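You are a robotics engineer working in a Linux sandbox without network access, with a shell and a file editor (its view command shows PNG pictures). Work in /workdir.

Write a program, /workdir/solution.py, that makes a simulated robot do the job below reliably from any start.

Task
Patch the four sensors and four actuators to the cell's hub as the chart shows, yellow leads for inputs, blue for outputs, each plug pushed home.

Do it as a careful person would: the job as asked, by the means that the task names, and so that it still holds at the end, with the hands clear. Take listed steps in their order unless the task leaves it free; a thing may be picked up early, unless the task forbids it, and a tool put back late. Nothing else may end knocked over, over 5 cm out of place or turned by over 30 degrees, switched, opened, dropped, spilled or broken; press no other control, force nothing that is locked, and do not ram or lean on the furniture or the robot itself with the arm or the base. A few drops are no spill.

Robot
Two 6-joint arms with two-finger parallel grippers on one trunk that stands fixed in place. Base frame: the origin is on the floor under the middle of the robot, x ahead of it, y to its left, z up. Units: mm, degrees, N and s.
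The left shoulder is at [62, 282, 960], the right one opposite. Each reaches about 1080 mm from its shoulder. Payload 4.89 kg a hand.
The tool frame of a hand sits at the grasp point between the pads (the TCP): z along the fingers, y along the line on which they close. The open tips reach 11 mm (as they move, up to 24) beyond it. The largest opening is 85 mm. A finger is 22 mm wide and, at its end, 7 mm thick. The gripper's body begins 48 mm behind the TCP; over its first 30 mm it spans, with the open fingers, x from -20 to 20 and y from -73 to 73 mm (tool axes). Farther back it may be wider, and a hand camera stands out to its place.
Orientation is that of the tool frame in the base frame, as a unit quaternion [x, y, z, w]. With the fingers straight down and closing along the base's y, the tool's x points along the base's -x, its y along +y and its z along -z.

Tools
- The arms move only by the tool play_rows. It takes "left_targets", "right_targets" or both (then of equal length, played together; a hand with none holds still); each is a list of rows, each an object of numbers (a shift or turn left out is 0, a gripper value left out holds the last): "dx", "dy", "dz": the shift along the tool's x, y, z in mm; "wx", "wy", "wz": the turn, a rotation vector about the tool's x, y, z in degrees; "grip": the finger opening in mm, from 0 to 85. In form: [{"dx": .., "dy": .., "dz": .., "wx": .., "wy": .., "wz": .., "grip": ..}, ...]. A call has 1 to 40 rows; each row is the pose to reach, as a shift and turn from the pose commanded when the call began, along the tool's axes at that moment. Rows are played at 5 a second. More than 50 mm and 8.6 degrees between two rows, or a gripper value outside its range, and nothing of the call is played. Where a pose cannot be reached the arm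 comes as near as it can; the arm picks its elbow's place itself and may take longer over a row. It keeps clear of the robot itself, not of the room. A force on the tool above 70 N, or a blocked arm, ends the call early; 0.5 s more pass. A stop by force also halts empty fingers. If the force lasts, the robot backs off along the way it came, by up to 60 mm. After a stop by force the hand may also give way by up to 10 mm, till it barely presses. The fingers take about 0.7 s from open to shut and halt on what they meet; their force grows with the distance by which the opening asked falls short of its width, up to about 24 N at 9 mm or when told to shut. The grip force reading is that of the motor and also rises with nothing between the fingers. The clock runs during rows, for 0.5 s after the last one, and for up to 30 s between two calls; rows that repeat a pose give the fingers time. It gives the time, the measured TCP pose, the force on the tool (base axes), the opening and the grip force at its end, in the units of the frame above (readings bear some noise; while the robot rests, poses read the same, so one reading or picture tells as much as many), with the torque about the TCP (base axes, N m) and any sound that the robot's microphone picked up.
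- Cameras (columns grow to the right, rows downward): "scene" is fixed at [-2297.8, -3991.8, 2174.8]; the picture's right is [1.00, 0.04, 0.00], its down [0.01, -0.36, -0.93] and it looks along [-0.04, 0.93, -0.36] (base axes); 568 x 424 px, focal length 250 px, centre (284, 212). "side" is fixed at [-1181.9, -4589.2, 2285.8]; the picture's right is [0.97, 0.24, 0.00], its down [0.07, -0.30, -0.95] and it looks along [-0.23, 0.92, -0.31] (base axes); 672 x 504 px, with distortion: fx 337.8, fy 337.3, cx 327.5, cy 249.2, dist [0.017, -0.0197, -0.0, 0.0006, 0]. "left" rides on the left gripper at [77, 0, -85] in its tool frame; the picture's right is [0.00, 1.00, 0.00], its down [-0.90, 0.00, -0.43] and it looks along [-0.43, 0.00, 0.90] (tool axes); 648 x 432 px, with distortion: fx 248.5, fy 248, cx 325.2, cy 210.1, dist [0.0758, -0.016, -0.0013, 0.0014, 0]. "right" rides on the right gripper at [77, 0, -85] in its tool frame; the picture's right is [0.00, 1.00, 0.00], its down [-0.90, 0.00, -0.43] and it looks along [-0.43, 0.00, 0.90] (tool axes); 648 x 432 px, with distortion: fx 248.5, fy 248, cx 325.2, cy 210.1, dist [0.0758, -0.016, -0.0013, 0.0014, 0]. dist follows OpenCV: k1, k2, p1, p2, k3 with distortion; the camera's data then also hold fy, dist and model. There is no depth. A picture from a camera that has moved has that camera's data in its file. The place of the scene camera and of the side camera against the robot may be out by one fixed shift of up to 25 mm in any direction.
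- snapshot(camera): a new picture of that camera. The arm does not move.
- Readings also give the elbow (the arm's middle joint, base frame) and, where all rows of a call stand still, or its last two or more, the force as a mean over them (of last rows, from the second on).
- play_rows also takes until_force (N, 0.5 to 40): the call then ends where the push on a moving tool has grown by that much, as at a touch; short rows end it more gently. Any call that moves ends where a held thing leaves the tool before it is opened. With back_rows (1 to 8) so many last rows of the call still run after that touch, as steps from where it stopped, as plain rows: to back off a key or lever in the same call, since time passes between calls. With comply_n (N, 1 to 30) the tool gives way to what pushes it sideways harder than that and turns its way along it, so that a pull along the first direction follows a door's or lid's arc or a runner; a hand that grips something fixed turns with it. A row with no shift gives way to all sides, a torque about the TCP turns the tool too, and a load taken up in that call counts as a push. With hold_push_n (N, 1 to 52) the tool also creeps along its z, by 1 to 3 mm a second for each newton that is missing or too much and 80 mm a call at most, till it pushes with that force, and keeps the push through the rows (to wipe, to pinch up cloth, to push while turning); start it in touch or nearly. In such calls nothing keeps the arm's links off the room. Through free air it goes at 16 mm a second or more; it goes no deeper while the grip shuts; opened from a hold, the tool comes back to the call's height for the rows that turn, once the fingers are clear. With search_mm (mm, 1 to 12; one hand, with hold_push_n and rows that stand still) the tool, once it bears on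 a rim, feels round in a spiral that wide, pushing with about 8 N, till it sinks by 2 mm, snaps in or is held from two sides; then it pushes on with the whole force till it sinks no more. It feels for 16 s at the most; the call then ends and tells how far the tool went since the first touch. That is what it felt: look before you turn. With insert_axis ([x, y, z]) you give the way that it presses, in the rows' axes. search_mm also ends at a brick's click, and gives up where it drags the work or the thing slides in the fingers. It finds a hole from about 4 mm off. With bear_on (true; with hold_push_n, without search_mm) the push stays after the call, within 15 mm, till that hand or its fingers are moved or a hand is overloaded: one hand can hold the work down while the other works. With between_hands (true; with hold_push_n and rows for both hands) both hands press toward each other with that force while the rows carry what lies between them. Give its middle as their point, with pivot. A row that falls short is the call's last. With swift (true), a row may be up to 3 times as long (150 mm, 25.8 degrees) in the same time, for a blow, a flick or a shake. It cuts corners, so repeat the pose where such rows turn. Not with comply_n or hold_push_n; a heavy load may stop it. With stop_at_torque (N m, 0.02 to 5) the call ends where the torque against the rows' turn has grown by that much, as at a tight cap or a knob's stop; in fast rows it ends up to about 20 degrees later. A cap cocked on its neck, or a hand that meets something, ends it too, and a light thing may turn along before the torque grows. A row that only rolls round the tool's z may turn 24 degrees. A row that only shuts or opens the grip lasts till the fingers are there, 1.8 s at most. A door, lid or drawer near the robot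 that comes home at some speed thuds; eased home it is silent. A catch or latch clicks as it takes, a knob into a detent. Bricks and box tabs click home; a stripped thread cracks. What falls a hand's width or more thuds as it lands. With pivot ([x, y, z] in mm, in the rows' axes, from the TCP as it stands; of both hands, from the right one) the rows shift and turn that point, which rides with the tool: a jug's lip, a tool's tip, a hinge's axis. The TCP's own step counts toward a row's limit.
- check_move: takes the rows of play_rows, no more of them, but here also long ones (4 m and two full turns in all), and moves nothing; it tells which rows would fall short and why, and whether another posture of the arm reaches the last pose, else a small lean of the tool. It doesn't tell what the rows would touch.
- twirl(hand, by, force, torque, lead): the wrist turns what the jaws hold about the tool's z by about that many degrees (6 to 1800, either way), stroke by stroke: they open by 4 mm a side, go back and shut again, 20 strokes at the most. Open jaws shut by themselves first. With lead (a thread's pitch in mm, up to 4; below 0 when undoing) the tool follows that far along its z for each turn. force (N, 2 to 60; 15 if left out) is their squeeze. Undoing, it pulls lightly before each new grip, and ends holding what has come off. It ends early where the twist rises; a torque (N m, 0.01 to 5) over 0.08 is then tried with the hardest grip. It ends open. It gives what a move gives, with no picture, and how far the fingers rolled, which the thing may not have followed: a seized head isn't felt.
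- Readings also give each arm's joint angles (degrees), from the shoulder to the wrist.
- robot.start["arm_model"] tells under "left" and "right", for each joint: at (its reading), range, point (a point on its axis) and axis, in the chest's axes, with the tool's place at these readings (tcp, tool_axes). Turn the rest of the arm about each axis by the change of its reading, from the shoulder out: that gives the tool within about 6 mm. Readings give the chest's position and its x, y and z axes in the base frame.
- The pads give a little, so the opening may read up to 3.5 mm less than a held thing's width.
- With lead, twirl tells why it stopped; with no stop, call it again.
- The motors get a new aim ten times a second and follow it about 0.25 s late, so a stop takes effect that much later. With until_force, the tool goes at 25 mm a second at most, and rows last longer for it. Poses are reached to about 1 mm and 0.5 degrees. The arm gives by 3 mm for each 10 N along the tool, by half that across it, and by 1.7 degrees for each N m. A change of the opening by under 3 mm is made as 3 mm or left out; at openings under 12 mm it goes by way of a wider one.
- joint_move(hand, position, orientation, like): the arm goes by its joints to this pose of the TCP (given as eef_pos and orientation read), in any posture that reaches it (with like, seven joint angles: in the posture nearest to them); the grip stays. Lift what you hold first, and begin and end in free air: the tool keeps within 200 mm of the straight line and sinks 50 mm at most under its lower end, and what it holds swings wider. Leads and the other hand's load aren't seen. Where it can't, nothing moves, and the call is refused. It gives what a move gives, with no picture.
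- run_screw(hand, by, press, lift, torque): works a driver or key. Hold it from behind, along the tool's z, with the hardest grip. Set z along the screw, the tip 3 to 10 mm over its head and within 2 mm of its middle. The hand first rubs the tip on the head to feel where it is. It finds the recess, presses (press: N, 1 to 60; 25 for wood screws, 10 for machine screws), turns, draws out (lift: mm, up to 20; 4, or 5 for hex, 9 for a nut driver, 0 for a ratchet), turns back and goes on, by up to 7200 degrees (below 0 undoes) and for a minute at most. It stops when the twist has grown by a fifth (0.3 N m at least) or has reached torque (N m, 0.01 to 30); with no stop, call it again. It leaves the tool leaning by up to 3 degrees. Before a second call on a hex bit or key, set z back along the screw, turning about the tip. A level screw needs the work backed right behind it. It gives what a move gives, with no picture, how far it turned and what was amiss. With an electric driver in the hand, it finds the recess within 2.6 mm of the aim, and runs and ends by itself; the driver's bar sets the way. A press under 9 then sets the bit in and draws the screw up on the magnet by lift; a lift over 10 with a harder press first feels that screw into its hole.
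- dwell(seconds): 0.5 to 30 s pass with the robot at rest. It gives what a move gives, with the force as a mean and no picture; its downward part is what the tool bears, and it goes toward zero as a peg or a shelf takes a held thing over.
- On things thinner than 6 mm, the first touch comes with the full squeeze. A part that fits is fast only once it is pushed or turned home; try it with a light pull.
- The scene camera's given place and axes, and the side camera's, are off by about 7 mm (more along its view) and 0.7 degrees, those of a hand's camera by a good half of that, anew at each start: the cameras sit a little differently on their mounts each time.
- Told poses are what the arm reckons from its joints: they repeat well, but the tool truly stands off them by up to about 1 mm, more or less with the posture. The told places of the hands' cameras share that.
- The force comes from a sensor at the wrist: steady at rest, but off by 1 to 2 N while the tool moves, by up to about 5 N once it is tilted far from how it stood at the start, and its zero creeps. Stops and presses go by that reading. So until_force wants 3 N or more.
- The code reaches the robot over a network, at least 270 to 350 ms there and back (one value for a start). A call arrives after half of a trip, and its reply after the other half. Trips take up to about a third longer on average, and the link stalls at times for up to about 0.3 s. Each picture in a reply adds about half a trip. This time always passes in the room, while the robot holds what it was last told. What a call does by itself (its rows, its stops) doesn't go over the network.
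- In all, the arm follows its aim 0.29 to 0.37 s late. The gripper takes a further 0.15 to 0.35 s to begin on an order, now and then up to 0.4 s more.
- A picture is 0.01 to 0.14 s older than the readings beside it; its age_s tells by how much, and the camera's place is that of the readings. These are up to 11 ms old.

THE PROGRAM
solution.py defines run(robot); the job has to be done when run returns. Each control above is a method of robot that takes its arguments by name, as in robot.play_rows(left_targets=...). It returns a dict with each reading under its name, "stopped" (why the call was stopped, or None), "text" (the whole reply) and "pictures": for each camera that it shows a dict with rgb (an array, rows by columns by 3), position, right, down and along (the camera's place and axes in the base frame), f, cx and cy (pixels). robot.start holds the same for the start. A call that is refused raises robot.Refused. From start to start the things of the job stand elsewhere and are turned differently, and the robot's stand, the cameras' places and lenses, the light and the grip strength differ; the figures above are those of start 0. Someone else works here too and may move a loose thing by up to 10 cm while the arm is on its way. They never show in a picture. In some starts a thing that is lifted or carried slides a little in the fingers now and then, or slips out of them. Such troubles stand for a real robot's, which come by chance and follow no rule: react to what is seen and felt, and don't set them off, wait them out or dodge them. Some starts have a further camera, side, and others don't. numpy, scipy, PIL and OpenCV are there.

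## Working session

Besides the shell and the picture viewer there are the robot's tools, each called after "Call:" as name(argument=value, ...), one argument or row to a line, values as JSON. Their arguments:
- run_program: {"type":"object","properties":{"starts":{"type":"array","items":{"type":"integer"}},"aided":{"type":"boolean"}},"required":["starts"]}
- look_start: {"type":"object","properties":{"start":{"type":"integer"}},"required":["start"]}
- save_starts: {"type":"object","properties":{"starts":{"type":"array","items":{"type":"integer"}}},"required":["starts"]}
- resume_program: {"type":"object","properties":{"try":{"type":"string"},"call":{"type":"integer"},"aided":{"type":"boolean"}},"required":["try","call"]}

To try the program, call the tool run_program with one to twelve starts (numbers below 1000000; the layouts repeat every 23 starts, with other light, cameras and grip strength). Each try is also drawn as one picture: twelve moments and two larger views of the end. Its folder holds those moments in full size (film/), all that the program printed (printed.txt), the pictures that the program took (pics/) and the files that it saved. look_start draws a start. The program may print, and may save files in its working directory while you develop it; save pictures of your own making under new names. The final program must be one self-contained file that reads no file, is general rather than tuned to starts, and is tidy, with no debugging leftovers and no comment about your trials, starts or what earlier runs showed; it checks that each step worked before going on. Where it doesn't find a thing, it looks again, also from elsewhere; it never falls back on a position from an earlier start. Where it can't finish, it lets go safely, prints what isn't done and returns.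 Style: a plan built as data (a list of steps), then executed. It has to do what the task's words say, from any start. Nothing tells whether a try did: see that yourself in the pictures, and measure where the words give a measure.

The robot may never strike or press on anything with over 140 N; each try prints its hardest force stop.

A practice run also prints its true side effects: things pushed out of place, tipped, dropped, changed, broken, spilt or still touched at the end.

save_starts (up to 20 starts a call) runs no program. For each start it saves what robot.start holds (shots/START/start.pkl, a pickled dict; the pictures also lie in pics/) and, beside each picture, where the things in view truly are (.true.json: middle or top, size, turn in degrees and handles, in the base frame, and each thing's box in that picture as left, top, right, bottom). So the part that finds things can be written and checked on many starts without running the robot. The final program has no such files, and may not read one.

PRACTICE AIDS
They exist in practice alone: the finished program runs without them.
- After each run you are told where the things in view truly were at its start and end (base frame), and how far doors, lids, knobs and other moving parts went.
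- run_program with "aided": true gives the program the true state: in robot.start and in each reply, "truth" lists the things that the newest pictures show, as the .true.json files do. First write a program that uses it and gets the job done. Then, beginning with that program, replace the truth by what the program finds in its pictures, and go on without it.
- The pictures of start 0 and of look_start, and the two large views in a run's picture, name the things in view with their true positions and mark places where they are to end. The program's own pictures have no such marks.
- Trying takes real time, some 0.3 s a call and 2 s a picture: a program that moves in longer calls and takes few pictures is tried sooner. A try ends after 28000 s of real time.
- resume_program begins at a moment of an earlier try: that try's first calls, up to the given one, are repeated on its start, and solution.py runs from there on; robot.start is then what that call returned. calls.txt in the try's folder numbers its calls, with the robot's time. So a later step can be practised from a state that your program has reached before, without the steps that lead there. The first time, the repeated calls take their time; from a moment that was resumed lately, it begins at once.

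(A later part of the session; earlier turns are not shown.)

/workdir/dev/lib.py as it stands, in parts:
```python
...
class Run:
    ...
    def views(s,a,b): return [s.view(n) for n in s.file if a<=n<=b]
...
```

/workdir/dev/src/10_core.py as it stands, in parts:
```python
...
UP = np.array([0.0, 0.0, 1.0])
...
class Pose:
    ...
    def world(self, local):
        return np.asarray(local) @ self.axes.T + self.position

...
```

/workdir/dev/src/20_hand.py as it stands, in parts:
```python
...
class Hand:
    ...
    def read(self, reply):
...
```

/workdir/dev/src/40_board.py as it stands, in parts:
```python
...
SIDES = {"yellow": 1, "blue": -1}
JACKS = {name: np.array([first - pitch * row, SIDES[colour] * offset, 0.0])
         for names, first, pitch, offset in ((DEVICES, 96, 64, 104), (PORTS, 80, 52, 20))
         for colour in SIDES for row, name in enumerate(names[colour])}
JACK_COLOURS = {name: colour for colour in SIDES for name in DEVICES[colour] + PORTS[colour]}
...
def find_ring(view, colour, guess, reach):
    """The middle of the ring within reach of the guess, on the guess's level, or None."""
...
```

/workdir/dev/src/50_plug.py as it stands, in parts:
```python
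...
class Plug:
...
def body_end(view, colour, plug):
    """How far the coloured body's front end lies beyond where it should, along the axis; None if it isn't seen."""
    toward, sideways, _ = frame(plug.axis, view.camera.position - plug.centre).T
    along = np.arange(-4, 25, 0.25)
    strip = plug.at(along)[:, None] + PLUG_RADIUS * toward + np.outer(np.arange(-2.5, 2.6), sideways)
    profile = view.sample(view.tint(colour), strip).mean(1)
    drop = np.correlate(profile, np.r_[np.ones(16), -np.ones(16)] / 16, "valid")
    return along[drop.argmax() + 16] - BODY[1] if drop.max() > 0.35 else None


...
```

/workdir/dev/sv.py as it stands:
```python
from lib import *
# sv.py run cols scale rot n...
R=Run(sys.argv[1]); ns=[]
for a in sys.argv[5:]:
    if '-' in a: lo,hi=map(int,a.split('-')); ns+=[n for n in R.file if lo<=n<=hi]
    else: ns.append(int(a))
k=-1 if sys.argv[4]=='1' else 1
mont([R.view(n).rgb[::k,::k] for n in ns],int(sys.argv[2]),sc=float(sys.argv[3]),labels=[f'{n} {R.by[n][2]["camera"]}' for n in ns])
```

```bash
cd /workdir/runs; awk -F'[][ ]' '$2>=283 && $2<=390' 012_start7/dev.log | cut -c1-260
```

```text
[283 576]    body_end 0.00
[283 576]    ready right True 12.8 [(array([ 0.1, -0. ,  0.5]), 0)]
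[284 576]    body_end 0.25
[284 576]    ready left True 12.8 [(array([1.4, 0.2, 0.7]), 1)]
[286 578]    body_end -0.25
[286 578]    ready right True 12.8 [(array([-0.7, -0. ,  1. ]), 1)]
[287 580] push_home (right)
[288 598]     play_rows ['insert_axis', 'hold_push_n', 'search_mm'] None the right tool went since the first touch: [1.4, 0.3, -3.6] | head pan, tilt: [-13.9, 37.6] ('right', [792.4, -21.1, 812.1], [2.4, -2.1, 5.3], 12.8)
[289 600]     play_rows ['insert_axis', 'hold_push_n'] None head pan, tilt: [-13.9, 37.6] | heard: snap ('right', [791.6, -20.6, 806.8], [-2.9, -5.3, 27.7], 12.8)
[289 600]   -> push_home True
[291 604] == TASK patch PRESSURE to IN 3 False patch PRESSURE to IN 3: a move fell short
[292 606] hang (left,[720.5 240.1 850. ])
[294 612]     play_rows [] stopped in row 6 (left hand): the held thing left the tool head pan, tilt: [-13.9, 37.6] | heard: thud ('left', [725.1, 113.5, 1121.5], [2.4, 0.8, -0.3], 0.0)
[294 612] TROUBLE hang a move was stopped: stopped in row 6 (left hand): the held thing left the tool; the commanded pose is now the measured one
[294 612] == TASK patch PRESSURE to IN 3 False patch PRESSURE to IN 3: a move was stopped: stopped in row 6 (left hand): the held thing left the tool; the commanded pose is now the measured one
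[294 612] find_lead (yellow)
[298 619]    find_plugs (P[668.  229.2 745.8][-100.   -4.   -2.]m0.10,P[971.6 232.  745.6][100.  -4.  -2.]m0.11,P[740.9 208.2 755.7][-99.   0. -13.]m0.13,P[792.2  66.2 791.6][-24.  51. -83.]m0.24,P[857.1 -24.9 782.4][-10.  32. -94.]m0.26,P[799.6 -13.7 799.3][-
[298 619]   -> find_lead (left,(V,V),P[668.  229.2 745.8][-100.   -4.   -2.]m0.10,Pose[667.6 229.2 764.8]r2)
[303 630] hang (left,[720.5 240.1 850. ])
[309 644]    find_plugs (P[716.4 245.3 852.2][  -1.    2. -100.]m0.10)
[312 647]    unrest 0.01917277
[312 647] close_on (right,yellow,P[716.4 244.9 852.3][   0.    1. -100.]m0.11,225)
[315 652]    body_end 0.50
[315 652] hang (right,[720.5 240.1 850. ])
[322 666]    find_plugs (P[710.7 239.5 849.9][ -1.  11. -99.]m0.12,P[775.5 168.7 826.4][ -7.  26. -96.]m0.40)
[325 668]    unrest 0.029705478
[325 668] close_on (left,yellow,P[710.8 238.6 850.1][  -2.    7. -100.]m0.17,110)
[328 674]    body_end 0.25
[330 680]    body_end 0.00
[330 680]    ready right True 12.8 [(array([0.1, 0.1, 0.2]), 1)]
[331 680]    body_end 0.25
[331 680]    ready left True 12.8 [(array([2.1, 0.8, 0.2]), 1)]
[333 682]    body_end 0.25
[333 682]    ready right True 12.8 [(array([ 0.1, -0.3,  0.1]), 1)]
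[334 684] push_home (right)
[335 701]     play_rows ['insert_axis', 'hold_push_n', 'search_mm'] None the right tool went since the first touch: [-0.8, 5.2, 1.4] | head pan, tilt: [-13.9, 37.6] ('right', [789.8, -14.7, 836.7], [-5.7, -6.5, 7.7], 12.8)
[336 703]     play_rows ['insert_axis', 'hold_push_n'] None head pan, tilt: [-13.9, 37.6] ('right', [791.0, -13.9, 836.1], [-3.7, -6.3, 27.3], 12.8)
[336 703]   -> push_home False
[338 705]    body_end -10.50
[338 705]    ready right False 12.8 [(array([-6.3, -0.6, -9.1]), 2)]
[338 705] == TASK patch PRESSURE to IN 3 False patch PRESSURE to IN 3: the plug didn't go home in IN 3
[339 707] == TASK patch PRESSURE to IN 3 False patch PRESSURE to IN 3: a move fell short
[340 709] hang (left,[720.5 240.1 850. ])
[347 722]    find_plugs (P[746.6 242.5 862.5][-53.  42. -74.]m0.10)
[352 731]    find_plugs (P[746.3 242.9 861.7][-56.  39. -73.]m0.11)
[357 739]    find_plugs (P[746.4 243.  861. ][-52.  42. -75.]m0.11)
[358 742] shake_loose (left)
[366 761]    find_plugs (P[740.3 245.2 858.7][-55.  42. -72.]m0.09)
[371 770]    find_plugs (P[739.5 244.2 859.4][-52.  44. -73.]m0.10)
[376 778]    find_plugs (P[740.3 245.2 859. ][-53.  43. -73.]m0.11)
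[377 782] lay_down (yellow)
[378 786] hang (left,[720.5 240.1 850. ])
[381 798] == TASK patch PRESSURE to IN 3 False patch PRESSURE to IN 3: no plug hung still where it could be taken
[381 798] find_lead (yellow)
[385 803]    find_plugs (P[734.4 211.4 746.5][-98. -21.   0.]m0.10,P[800.9 197.8 744.9][   1. -100.    7.]m0.11,P[857.8 -26.1 781. ][-13.  33. -93.]m0.28,P[790.6  67.7 794.5][-25.  39. -88.]m0.28,P[802.5 -17.6 797.3][-49.  65. -58.]m0.38)
[385 803]   -> find_lead (left,(V,V),P[734.4 211.4 746.5][-98. -21.   0.]m0.10,Pose[734.4 211.4 765.5]r12)
[390 814] hang (left,[720.5 240.1 850. ])
```

```bash
cd /workdir/dev; cat > a14.py <<'E'
from lib import *
for name,a,b,h in (('012_start2',303,309,'left'),('012_start4',184,189,'right'),('012_start7',287,292,'right'),('012_start5',66,72,'right')):
    R=Run(name); print(name)
    for n in range(a,b):
        l=R.by[n]; r=l[3]
        if l[1]!='snapshot': print(n,[k for k in l[2] if 'targ' not in k],r['time_s'],r[h+'_eef_pos'],r[h+'_contact_force'],r[h+'_torque'],r[h+'_grip_width'],r[h+'_grip_force'],'|'.join(x[:200] for x in r['text'].split('\n') if not x.startswith(('left_','right_','time_s','chest','truth','left j','right j','head'))))
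print(r.keys())
E
python3 a14.py; python3 sv.py 012_start7 3 0.75 1 344-347 387-397 
```

```text
012_start2
303 [] 617.5 [725.3, 123.1, 822.8] [-1.5, -0.8, 0.0] [0.07, -0.17, 0.1] 12.9 33.0 
304 ['insert_axis', 'hold_push_n', 'search_mm'] 635.6 [724.1, 124.4, 813.9] [10.4, -0.1, 3.8] [0.02, -0.66, 0.23] 12.9 32.7 the left tool went since the first touch: [-0.7, 1.1, -3.0]
305 ['insert_axis', 'hold_push_n'] 637.8 [724.1, 124.7, 809.1] [5.8, 1.6, 28.0] [-0.15, -0.49, 0.16] 12.9 32.7 heard: snap
306 [] 640.8 [724.1, 124.7, 809.2] [-1.5, -0.7, -0.3] [0.01, -0.18, 0.06] 23.7 0.0 
307 [] 642.6 [709.5, 146.2, 814.7] [-1.2, -1.6, -0.5] [0.12, -0.17, 0.06] 23.7 0.1 
308 [] 646.7 [535.9, 400.1, 1043.8] [0.4, -0.4, -0.8] [0.05, 0.04, 0.01] 85.2 0.1 
012_start4
184 [] 360.1 [844.4, 29.4, 822.5] [-0.8, 0.9, 0.6] [-0.15, -0.09, -0.07] 12.9 25.7 
185 ['insert_axis', 'hold_push_n', 'search_mm'] 378.1 [845.7, 28.7, 813.8] [0.1, 1.5, 8.3] [-0.15, -0.22, -0.14] 12.9 25.7 the right tool went since the first touch: [1.8, -0.2, -3.8]
186 ['insert_axis', 'hold_push_n'] 380.2 [844.9, 29.1, 808.8] [-6.9, -2.1, 27.6] [-0.29, -0.29, -0.16] 12.9 25.5 heard: snap
187 [] 383.0 [844.8, 29.1, 808.9] [-1.0, 1.2, 0.7] [-0.18, -0.11, -0.13] 23.9 0.1 
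188 [] 384.8 [820.3, 26.6, 813.1] [-1.1, 1.1, -0.8] [-0.11, -0.23, -0.09] 23.6 0.0 
012_start7
287 [] 579.9 [790.7, -20.6, 820.8] [-0.4, 2.3, -2.0] [-0.25, -0.17, -0.18] 12.8 22.6 
288 ['insert_axis', 'hold_push_n', 'search_mm'] 597.9 [792.4, -21.1, 812.1] [2.4, -2.1, 5.3] [-0.37, -0.32, -0.22] 12.8 22.8 the right tool went since the first touch: [1.4, 0.3, -3.6]
289 ['insert_axis', 'hold_push_n'] 600.1 [791.6, -20.6, 806.8] [-2.9, -5.3, 27.7] [-0.5, -0.52, -0.32] 12.8 22.6 heard: snap
290 [] 603.0 [791.5, -20.8, 806.8] [-0.6, 2.7, -1.3] [-0.27, -0.17, -0.23] 24.0 0.0 
291 [] 604.5 [766.4, -21.0, 810.7] [-0.8, 2.5, -2.3] [-0.27, -0.28, -0.21] 24.0 0.0 
012_start5
67 [] 113.1 [895.0, -70.9, 820.3] [-0.3, 0.8, -0.4] [-0.13, -0.05, -0.04] 12.8 22.7 
68 ['insert_axis', 'hold_push_n', 'search_mm'] 117.4 [894.0, -71.0, 807.5] [-0.6, 1.0, 2.4] [-0.16, 0.03, -0.07] 12.8 22.6 the right tool went since the first touch: [-0.5, 0.0, -8.1]|heard: snap|stopped in row 6 (right hand): it sank and bears again, or is held from two sides; the commanded pose is now the measured one
69 [] 119.1 [894.0, -71.0, 806.5] [-0.3, 0.9, -0.2] [-0.13, -0.04, -0.06] 23.9 0.1 
70 [] 120.6 [869.5, -73.1, 826.3] [-0.2, 0.7, -0.4] [-0.12, -0.07, -0.03] 23.6 0.1 
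dict_keys(['stopped', 'text', 'taken', 'truth'])
```

View /workdir/view/v.png

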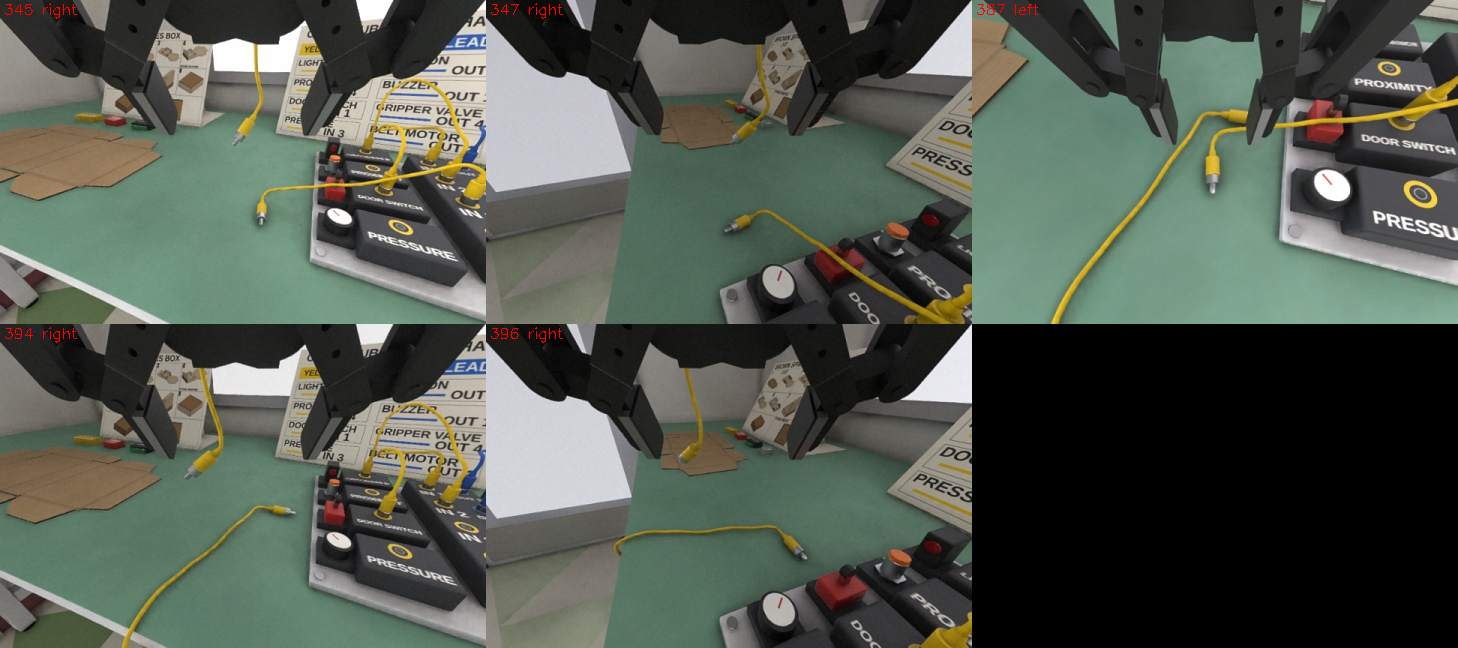

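```bash
cd /workdir/runs; awk -F'[][ ]' '$2>=490 && $2<=557' 012_start2/dev.log | cut -c1-260; echo; awk -F'[][ ]' '$2>=460 && $2<=490' 012_start0/dev.log | cut -c1-200 | sed -E 's/ +body_end//' | tr '\n' ' '
```

```text
[492 1035]    body_end 0.00
[494 1041]    body_end 0.25
[494 1041]    ready left True 12.9 [(array([0.7, 0.1, 1.4]), 1)]
[495 1041]    body_end 0.25
[495 1041]    ready right True 12.9 [(array([ 2. , -0.2,  1.3]), 1)]
[497 1043]    body_end -0.50
[497 1043]    ready left True 12.9 [(array([0.9, 0.3, 1.7]), 1)]
[498 1045] push_home (left)
[499 1051]     play_rows ['insert_axis', 'hold_push_n', 'search_mm'] stopped in row 6 (left hand): it sank and bears again, or is held from two sides the left tool went since the first touch: [-0.8, 0.2, -7.6] | heard: snap ('left', [738.8, -9.3, 809.1], [-0.5
[499 1051]   -> push_home True
[502 1055]    body_end 10.50
[504 1065] == TASK patch GRIPPER VALVE to OUT 4 False patch GRIPPER VALVE to OUT 4: the plug didn't go home in OUT 4
[505 1066] hang (right,[ 720.5 -269.9  850. ])
[506 1071]     play_rows [] None heard: pop ('right', [717.7, -319.9, 1159.9], [1.0, 0.7, -0.9], 12.9)
[511 1081]    find_plugs ()
[516 1090]    find_plugs (P[ 703.8 -271.   841.1][ 38. -25. -89.]m0.10)
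[519 1093]    unrest 0.019446718
[519 1093] close_on (left,blue,P[ 703.7 -271.2  841.1][ 37. -25. -89.]m0.10,135)
[522 1098]    body_end -0.25
[524 1104]    body_end 0.25
[524 1104]    ready left True 12.9 [(array([1.7, 0.1, 0.6]), 1)]
[525 1104]    body_end 0.00
[525 1104]    ready right True 12.9 [(array([ 2.3, -0.5,  1.1]), 6)]
[527 1106]    body_end -0.25
[527 1106]    ready left True 12.9 [(array([1.3, 0.3, 0.6]), 1)]
[528 1108] push_home (left)
[529 1113]     play_rows ['insert_axis', 'hold_push_n', 'search_mm'] stopped in row 6 (left hand): it sank and bears again, or is held from two sides the left tool went since the first touch: [-0.6, 0.2, -7.4] | heard: snap ('left', [738.9, -9.4, 807.9], [-1.0
[529 1113]   -> push_home True
[532 1117]    body_end 0.00
[536 1129]    body_end 0.25
[536 1129]    ready right True 12.9 [(array([ 1.8, -0.2,  1.5]), 5)]
[537 1131] push_home (right)
[538 1135]     play_rows ['insert_axis', 'hold_push_n', 'search_mm'] stopped in row 6 (right hand): it sank and bears again, or is held from two sides the right tool went since the first touch: [0.3, -0.2, -8.3] | heard: snap ('right', [788.8, -104.0, 809.7], 
[538 1135]   -> push_home True
[541 1139]    body_end -1.00
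[543 1149] == TASK patch GRIPPER VALVE to OUT 4 True 
[545 1154]    body_end 10.25
[545 1154]    body_end None
[545 1154]    body_end None
[545 1154]    body_end -0.50
[545 1154]    body_end -0.50
[545 1154]    body_end 1.75
[545 1154]    body_end None
[545 1154]    body_end -9.00
[545 1154]    body_end 10.50
[545 1154]    body_end 10.50
[545 1154]    body_end 0.00
[545 1154]    body_end None
[545 1154]    body_end 0.25
[545 1154]    body_end -8.75
[545 1154]    body_end 10.50
[545 1154]    body_end 1.25
[547 1157]    body_end 10.50
[547 1157]    body_end 10.50
[547 1157]    body_end 9.00
[547 1157]    body_end 10.50
[547 1157]    body_end -1.25
[547 1157]    body_end 10.50
[547 1157]    body_end -0.50
[547 1157]    body_end 0.00
[547 1157]    body_end 10.50
[547 1157]    body_end 10.50
[549 1161]    body_end 9.75
[549 1161]    body_end 10.50
[549 1161]    body_end 10.50
[549 1161]    body_end 10.50
[549 1161]    body_end 1.75
[549 1161]    body_end 10.00
[549 1161]    body_end 10.50
[551 1166]    body_end 10.50
[551 1166]    body_end -1.00
[551 1166]    body_end -2.25
[551 1166]    body_end 0.25
[551 1166]    body_end 10.50
[551 1166]    body_end 10.50
[554 1175]    body_end -1.25
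[554 1175]    body_end 10.50
[554 1175]    body_end -1.25
[556 1179]    body_end -1.00
[556 1179] == TASK inspect the board True 
[557 1183] == TASK clear the hands True 

[461 925] 0.25 [461 925]    ready right True 12.9 [] [462 927] push_home (right) [463 933]     play_rows ['insert_axis', 'hold_push_n', 'search_mm'] stopped in row 6 (right hand): it sank and bears again, or is held from two sides the right tool went since the first touch: [-0.6,  [463 933]   -> push_home True [466 936] 0.25 [468 947] == TASK patch GRIPPER VALVE to OUT 4 True  [470 951] 0.00 [470 951] -8.75 [470 951] None [470 951] 10.50 [470 951] -1.00 [470 951] None [470 951] -9.00 [470 951] 0.50 [470 951] None [470 951] 2.00 [470 951] None [470 951] 10.50 [470 951] 10.50 [470 951] -1.00 [470 951] 0.00 [470 951] -0.75 [472 955] -0.50 [472 955] -1.25 [472 955] 10.50 [472 955] -0.50 [472 955] 10.50 [472 955] 10.50 [472 955] -1.00 [472 955] -0.75 [472 955] -8.75 [474 958] 10.50 [474 958] 10.50 [474 958] 10.00 [474 958] -6.00 [476 963] -1.00 [476 963] 10.50 [476 963] -0.75 [476 963] -2.00 [477 967] == TASK inspect the board True  [478 972] close_on (right,yellow,P[906.1 -70.1 797.4][  -0.   -0. -100.]m0.00,185) [481 976] None [483 980] TROUBLE close_on the fingers didn't get the plug [483 980] == TASK patch DOOR SWITCH to IN 1 False patch DOOR SWITCH to IN 1: the fingers didn't get the plug [484 982] close_on (right,yellow,P[906.1 -70.1 797.4][  -0.   -0. -100.]m0.00,185) [487 987] None [489 991]     play_rows [] None heard: pop ('right', [845.8, -75.3, 809.8], [6.7, -0.7, -0.5], 43.7) [489 991] TROUBLE close_on the fingers didn't get the plug [489 991] == TASK patch DOOR SWITCH to IN 1 False patch DOOR SWITCH to IN 1: the fingers didn't get the plug [490 994] close_on (right,yellow,P[906.1 -70.1 797.4][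  -0.   -0. -100.]m0.00,185) 
```

```bash
cd /workdir/dev; cat > a14.py <<'E'
from lib import *
R=Run('012_start7')
for n in range(376,392):
    l=R.by[n]; r=l[3]
    print(n,l[1][:4],r.get('time_s'),r.get('left_eef_pos'),r.get('left_grip_width'),r.get('left_contact_force'),[(t['name'][7:],t['centre']) for t in r.get('truth') or [] if 'yellow' in t['name'] and t['centre'][1]>130])
print(R.by[288][3].keys())
E
python3 a14.py
```

```text
376 snap None None None None [('lead', [742.0, 247.0, 998.0]), ('plug', [720.0, 281.0, 1060.0]), ('plug', [738.0, 247.0, 855.0]), ('plug', [728.0, 211.0, 747.0])]
377 dwel 781.5 [716.7, 289.7, 1078.7] 12.8 [2.4, 1.6, -0.3] [('lead', [742.0, 247.0, 998.0]), ('plug', [719.0, 281.0, 1061.0]), ('plug', [738.0, 247.0, 855.0]), ('plug', [728.0, 211.0, 747.0])]
378 play 785.7 [717.0, 289.4, 1079.2] 12.8 [2.0, 1.3, -0.4] [('lead', [742.0, 247.0, 998.0]), ('plug', [720.0, 281.0, 1061.0]), ('plug', [738.0, 247.0, 855.0]), ('plug', [728.0, 211.0, 747.0])]
379 play 792.3 [650.3, 240.6, 784.9] 12.8 [0.3, -0.1, 0.5] [('lead', [756.0, 265.0, 772.0]), ('plug', [659.0, 241.0, 767.0]), ('plug', [818.0, 209.0, 747.0]), ('plug', [728.0, 211.0, 747.0])]
380 play 794.5 [650.3, 240.6, 784.9] 50.0 [0.7, -0.2, 1.0] [('lead', [747.0, 266.0, 766.0]), ('plug', [658.0, 247.0, 761.0]), ('plug', [825.0, 194.0, 747.0]), ('plug', [728.0, 211.0, 747.0])]
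381 play 797.5 [533.3, 398.6, 1043.8] 84.8 [0.0, 0.5, 0.6] [('lead', [742.0, 271.0, 746.0]), ('plug', [620.0, 289.0, 747.0]), ('plug', [849.0, 182.0, 747.0]), ('plug', [728.0, 211.0, 747.0])]
382 play 800.5 [758.2, 213.7, 951.1] 84.8 [0.6, 0.7, 0.6] [('lead', [695.0, 275.0, 746.0]), ('plug', [584.0, 272.0, 746.0]), ('plug', [801.0, 193.0, 747.0]), ('plug', [728.0, 211.0, 747.0])]
383 snap None None None None [('lead', [684.0, 266.0, 744.0]), ('plug', [800.0, 194.0, 747.0]), ('plug', [728.0, 211.0, 747.0])]
384 play 802.6 [757.7, 267.2, 953.6] 84.8 [0.5, 0.8, 0.6] [('lead', [684.0, 265.0, 744.0]), ('plug', [800.0, 194.0, 747.0]), ('plug', [728.0, 211.0, 747.0])]
385 snap None None None None [('lead', [684.0, 265.0, 744.0]), ('plug', [800.0, 194.0, 747.0]), ('plug', [728.0, 211.0, 747.0])]
386 play 807.9 [734.0, 212.0, 820.6] 50.0 [-0.1, 0.3, 0.4] [('lead', [684.0, 265.0, 744.0]), ('plug', [800.0, 194.0, 747.0]), ('plug', [728.0, 211.0, 747.0])]
387 snap None None None None [('lead', [684.0, 265.0, 744.0]), ('plug', [800.0, 194.0, 747.0]), ('plug', [728.0, 211.0, 747.0])]
388 play 810.2 [735.0, 211.5, 788.2] 26.0 [-0.2, 0.5, 0.1] [('lead', [684.0, 265.0, 744.0]), ('plug', [800.0, 194.0, 747.0]), ('plug', [728.0, 211.0, 747.0])]
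389 play 812.1 [733.8, 211.5, 766.1] 26.0 [-0.7, 0.6, 0.6] [('lead', [684.0, 265.0, 744.0]), ('plug', [800.0, 194.0, 747.0]), ('plug', [728.0, 211.0, 747.0])]
390 play 814.3 [733.7, 211.5, 766.0] 12.8 [-0.9, 1.0, 0.6] [('lead', [684.0, 265.0, 744.0]), ('plug', [800.0, 194.0, 747.0]), ('plug', [728.0, 211.0, 747.0])]
391 play 818.5 [720.8, 309.8, 1009.3] 12.8 [0.4, 0.2, -0.1] [('lead', [684.0, 265.0, 744.0]), ('plug', [800.0, 194.0, 747.0]), ('lead', [707.0, 267.0, 876.0]), ('plug', [721.0, 316.0, 990.0])]
dict_keys(['stopped', 'text', 'time_s', 'left_eef_pos', 'left_orientation', 'left_contact_force', 'left_mean force', 'left_torque', 'left_grip_width', 'left_grip_force', 'left_joint angles', 'left_elbow', 'right_eef_pos', 'right_orientation', 'right_contact_force', 'right_mean force', 'right_torque', 'right_grip_width', 'right_grip_force', 'right_joint angles', 'right_elbow', "right joints allow a turn about the tool's z of", 'the right tool went since the first touch', 'chest position', 'chest axes', 'head pan, tilt', 'truth'])
```

```bash
cd /workdir/dev; python3 - <<'E'
p='src/50_plug.py'; s=open(p).read()
s=s.replace("along = np.arange(-4, 25, 0.25)","along = np.arange(-6, 19, 0.25)")
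open(p,'w').write(s)
E
cat > a14.py <<'E'
from lib import *
R=Run('012_start7'); print({k:v for k,v in R.by[289][3].items() if 'heard' in k}, R.by[288][3]['the right tool went since the first touch'])
for s,a,b in ((0,469,477),(2,544,557),(4,520,537),(5,475,490),(6,465,482)):
    R=Run(f'012_start{s}')
    last=max(n for n,l in R.by.items() if 'search_mm' in l[2] and n<b)
    print('start',s)
    for v in R.views(last+5,b):
        B=R.boards[v.hand]; out=[]
        for j in JACKS:
            c=JACK_COLOURS[j]
            if SIDES[c]!=(1 if v.hand=='left' else -1): continue
            e=body_end(v,c,Plug(B.world(JACKS[j])+18.5*UP,-UP)); r=find_ring(v,c,B.world(JACKS[j]),2)
            out.append(('   -  ' if e is None else f'{e:6.2f}')+('R' if r is not None else ' '))
        print(v.n,v.hand[0],''.join(out))
E
python3 a14.py;  python3 sv.py 012_start2 3 0.75 1 545-556
```

```text
{'heard': 'snap'} [1.4, 0.3, -3.6]
start 0
470 l  -1.00  -0.50  -0.75  -0.75   0.00   2.00   0.50  -0.75 
472 l  -1.50  -1.00  -0.75    -    -0.25    -    -0.50  -1.25 
474 l  -2.00    -    -1.25  -1.75  -0.50    -      -    -1.00 
476 l  -1.75  -1.00  -1.25  -0.75  -1.25  -1.50  -1.25    -   
start 2
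545 l  -1.00   0.25   0.50   0.00  -0.50   0.00   1.75   1.25 
547 l  -0.75   0.50   0.00    -    -0.50    -      -      -   
549 l    -      -      -    -0.50   0.25    -      -     0.25 
551 l  -2.25  -1.00  -1.00   0.25  -0.25  -1.00  -0.75    -   
554 r  -1.25  -0.75  -1.00  -1.50R -0.75  -0.75    -    -1.25 
556 r  -1.00  -1.00  -1.25  -1.00R  0.00  -0.75  -0.50    -   
start 4
529 l  -0.75  -0.25  -0.50  -0.50  -0.50   0.00   0.50   0.50 
531 l  -1.50  -1.00  -0.50    -      -      -     0.25    -   
533 l  -1.75R   -    -1.00  -1.25  -0.75    -      -     1.00 
535 l  -1.75  -1.50  -1.00   0.50  -1.00  -0.75  -1.00  -0.75 
start 5
474 l  -1.25  -1.00  -1.25R -1.50R -1.50  -1.25  -0.75  -0.50 
476 l  -1.75  -1.50  -1.00  -1.25R -2.75    -    -1.00    -   
478 l  -1.50R -1.25R -1.50  -1.75  -0.75    -      -      -   
480 l  -2.50  -1.25  -1.00  -0.25R -1.25  -1.25  -0.75  -1.25R
483 r  -0.75  -1.00  -1.00R -1.25R -0.75  -0.75  -0.75    -   
485 r  -0.75  -1.00  -0.75  -1.50R -0.50    -    -1.00    -   
487 r  -1.50  -1.50R -1.00  -1.50  -1.00    -    -1.00    -   
489 r  -1.50  -1.50  -0.75   0.00R -1.00  -1.00  -0.75  -1.00R
start 6
476 l  -0.75  -0.75  -0.75R -1.75  -0.50  -1.25  -1.00  -0.25 
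478 l  -1.25  -1.00  -0.50  -1.25R -1.00    -    -1.00    -   
480 l  -1.75R -1.00R -1.50  -2.00  -1.00    -      -    -1.50 
```

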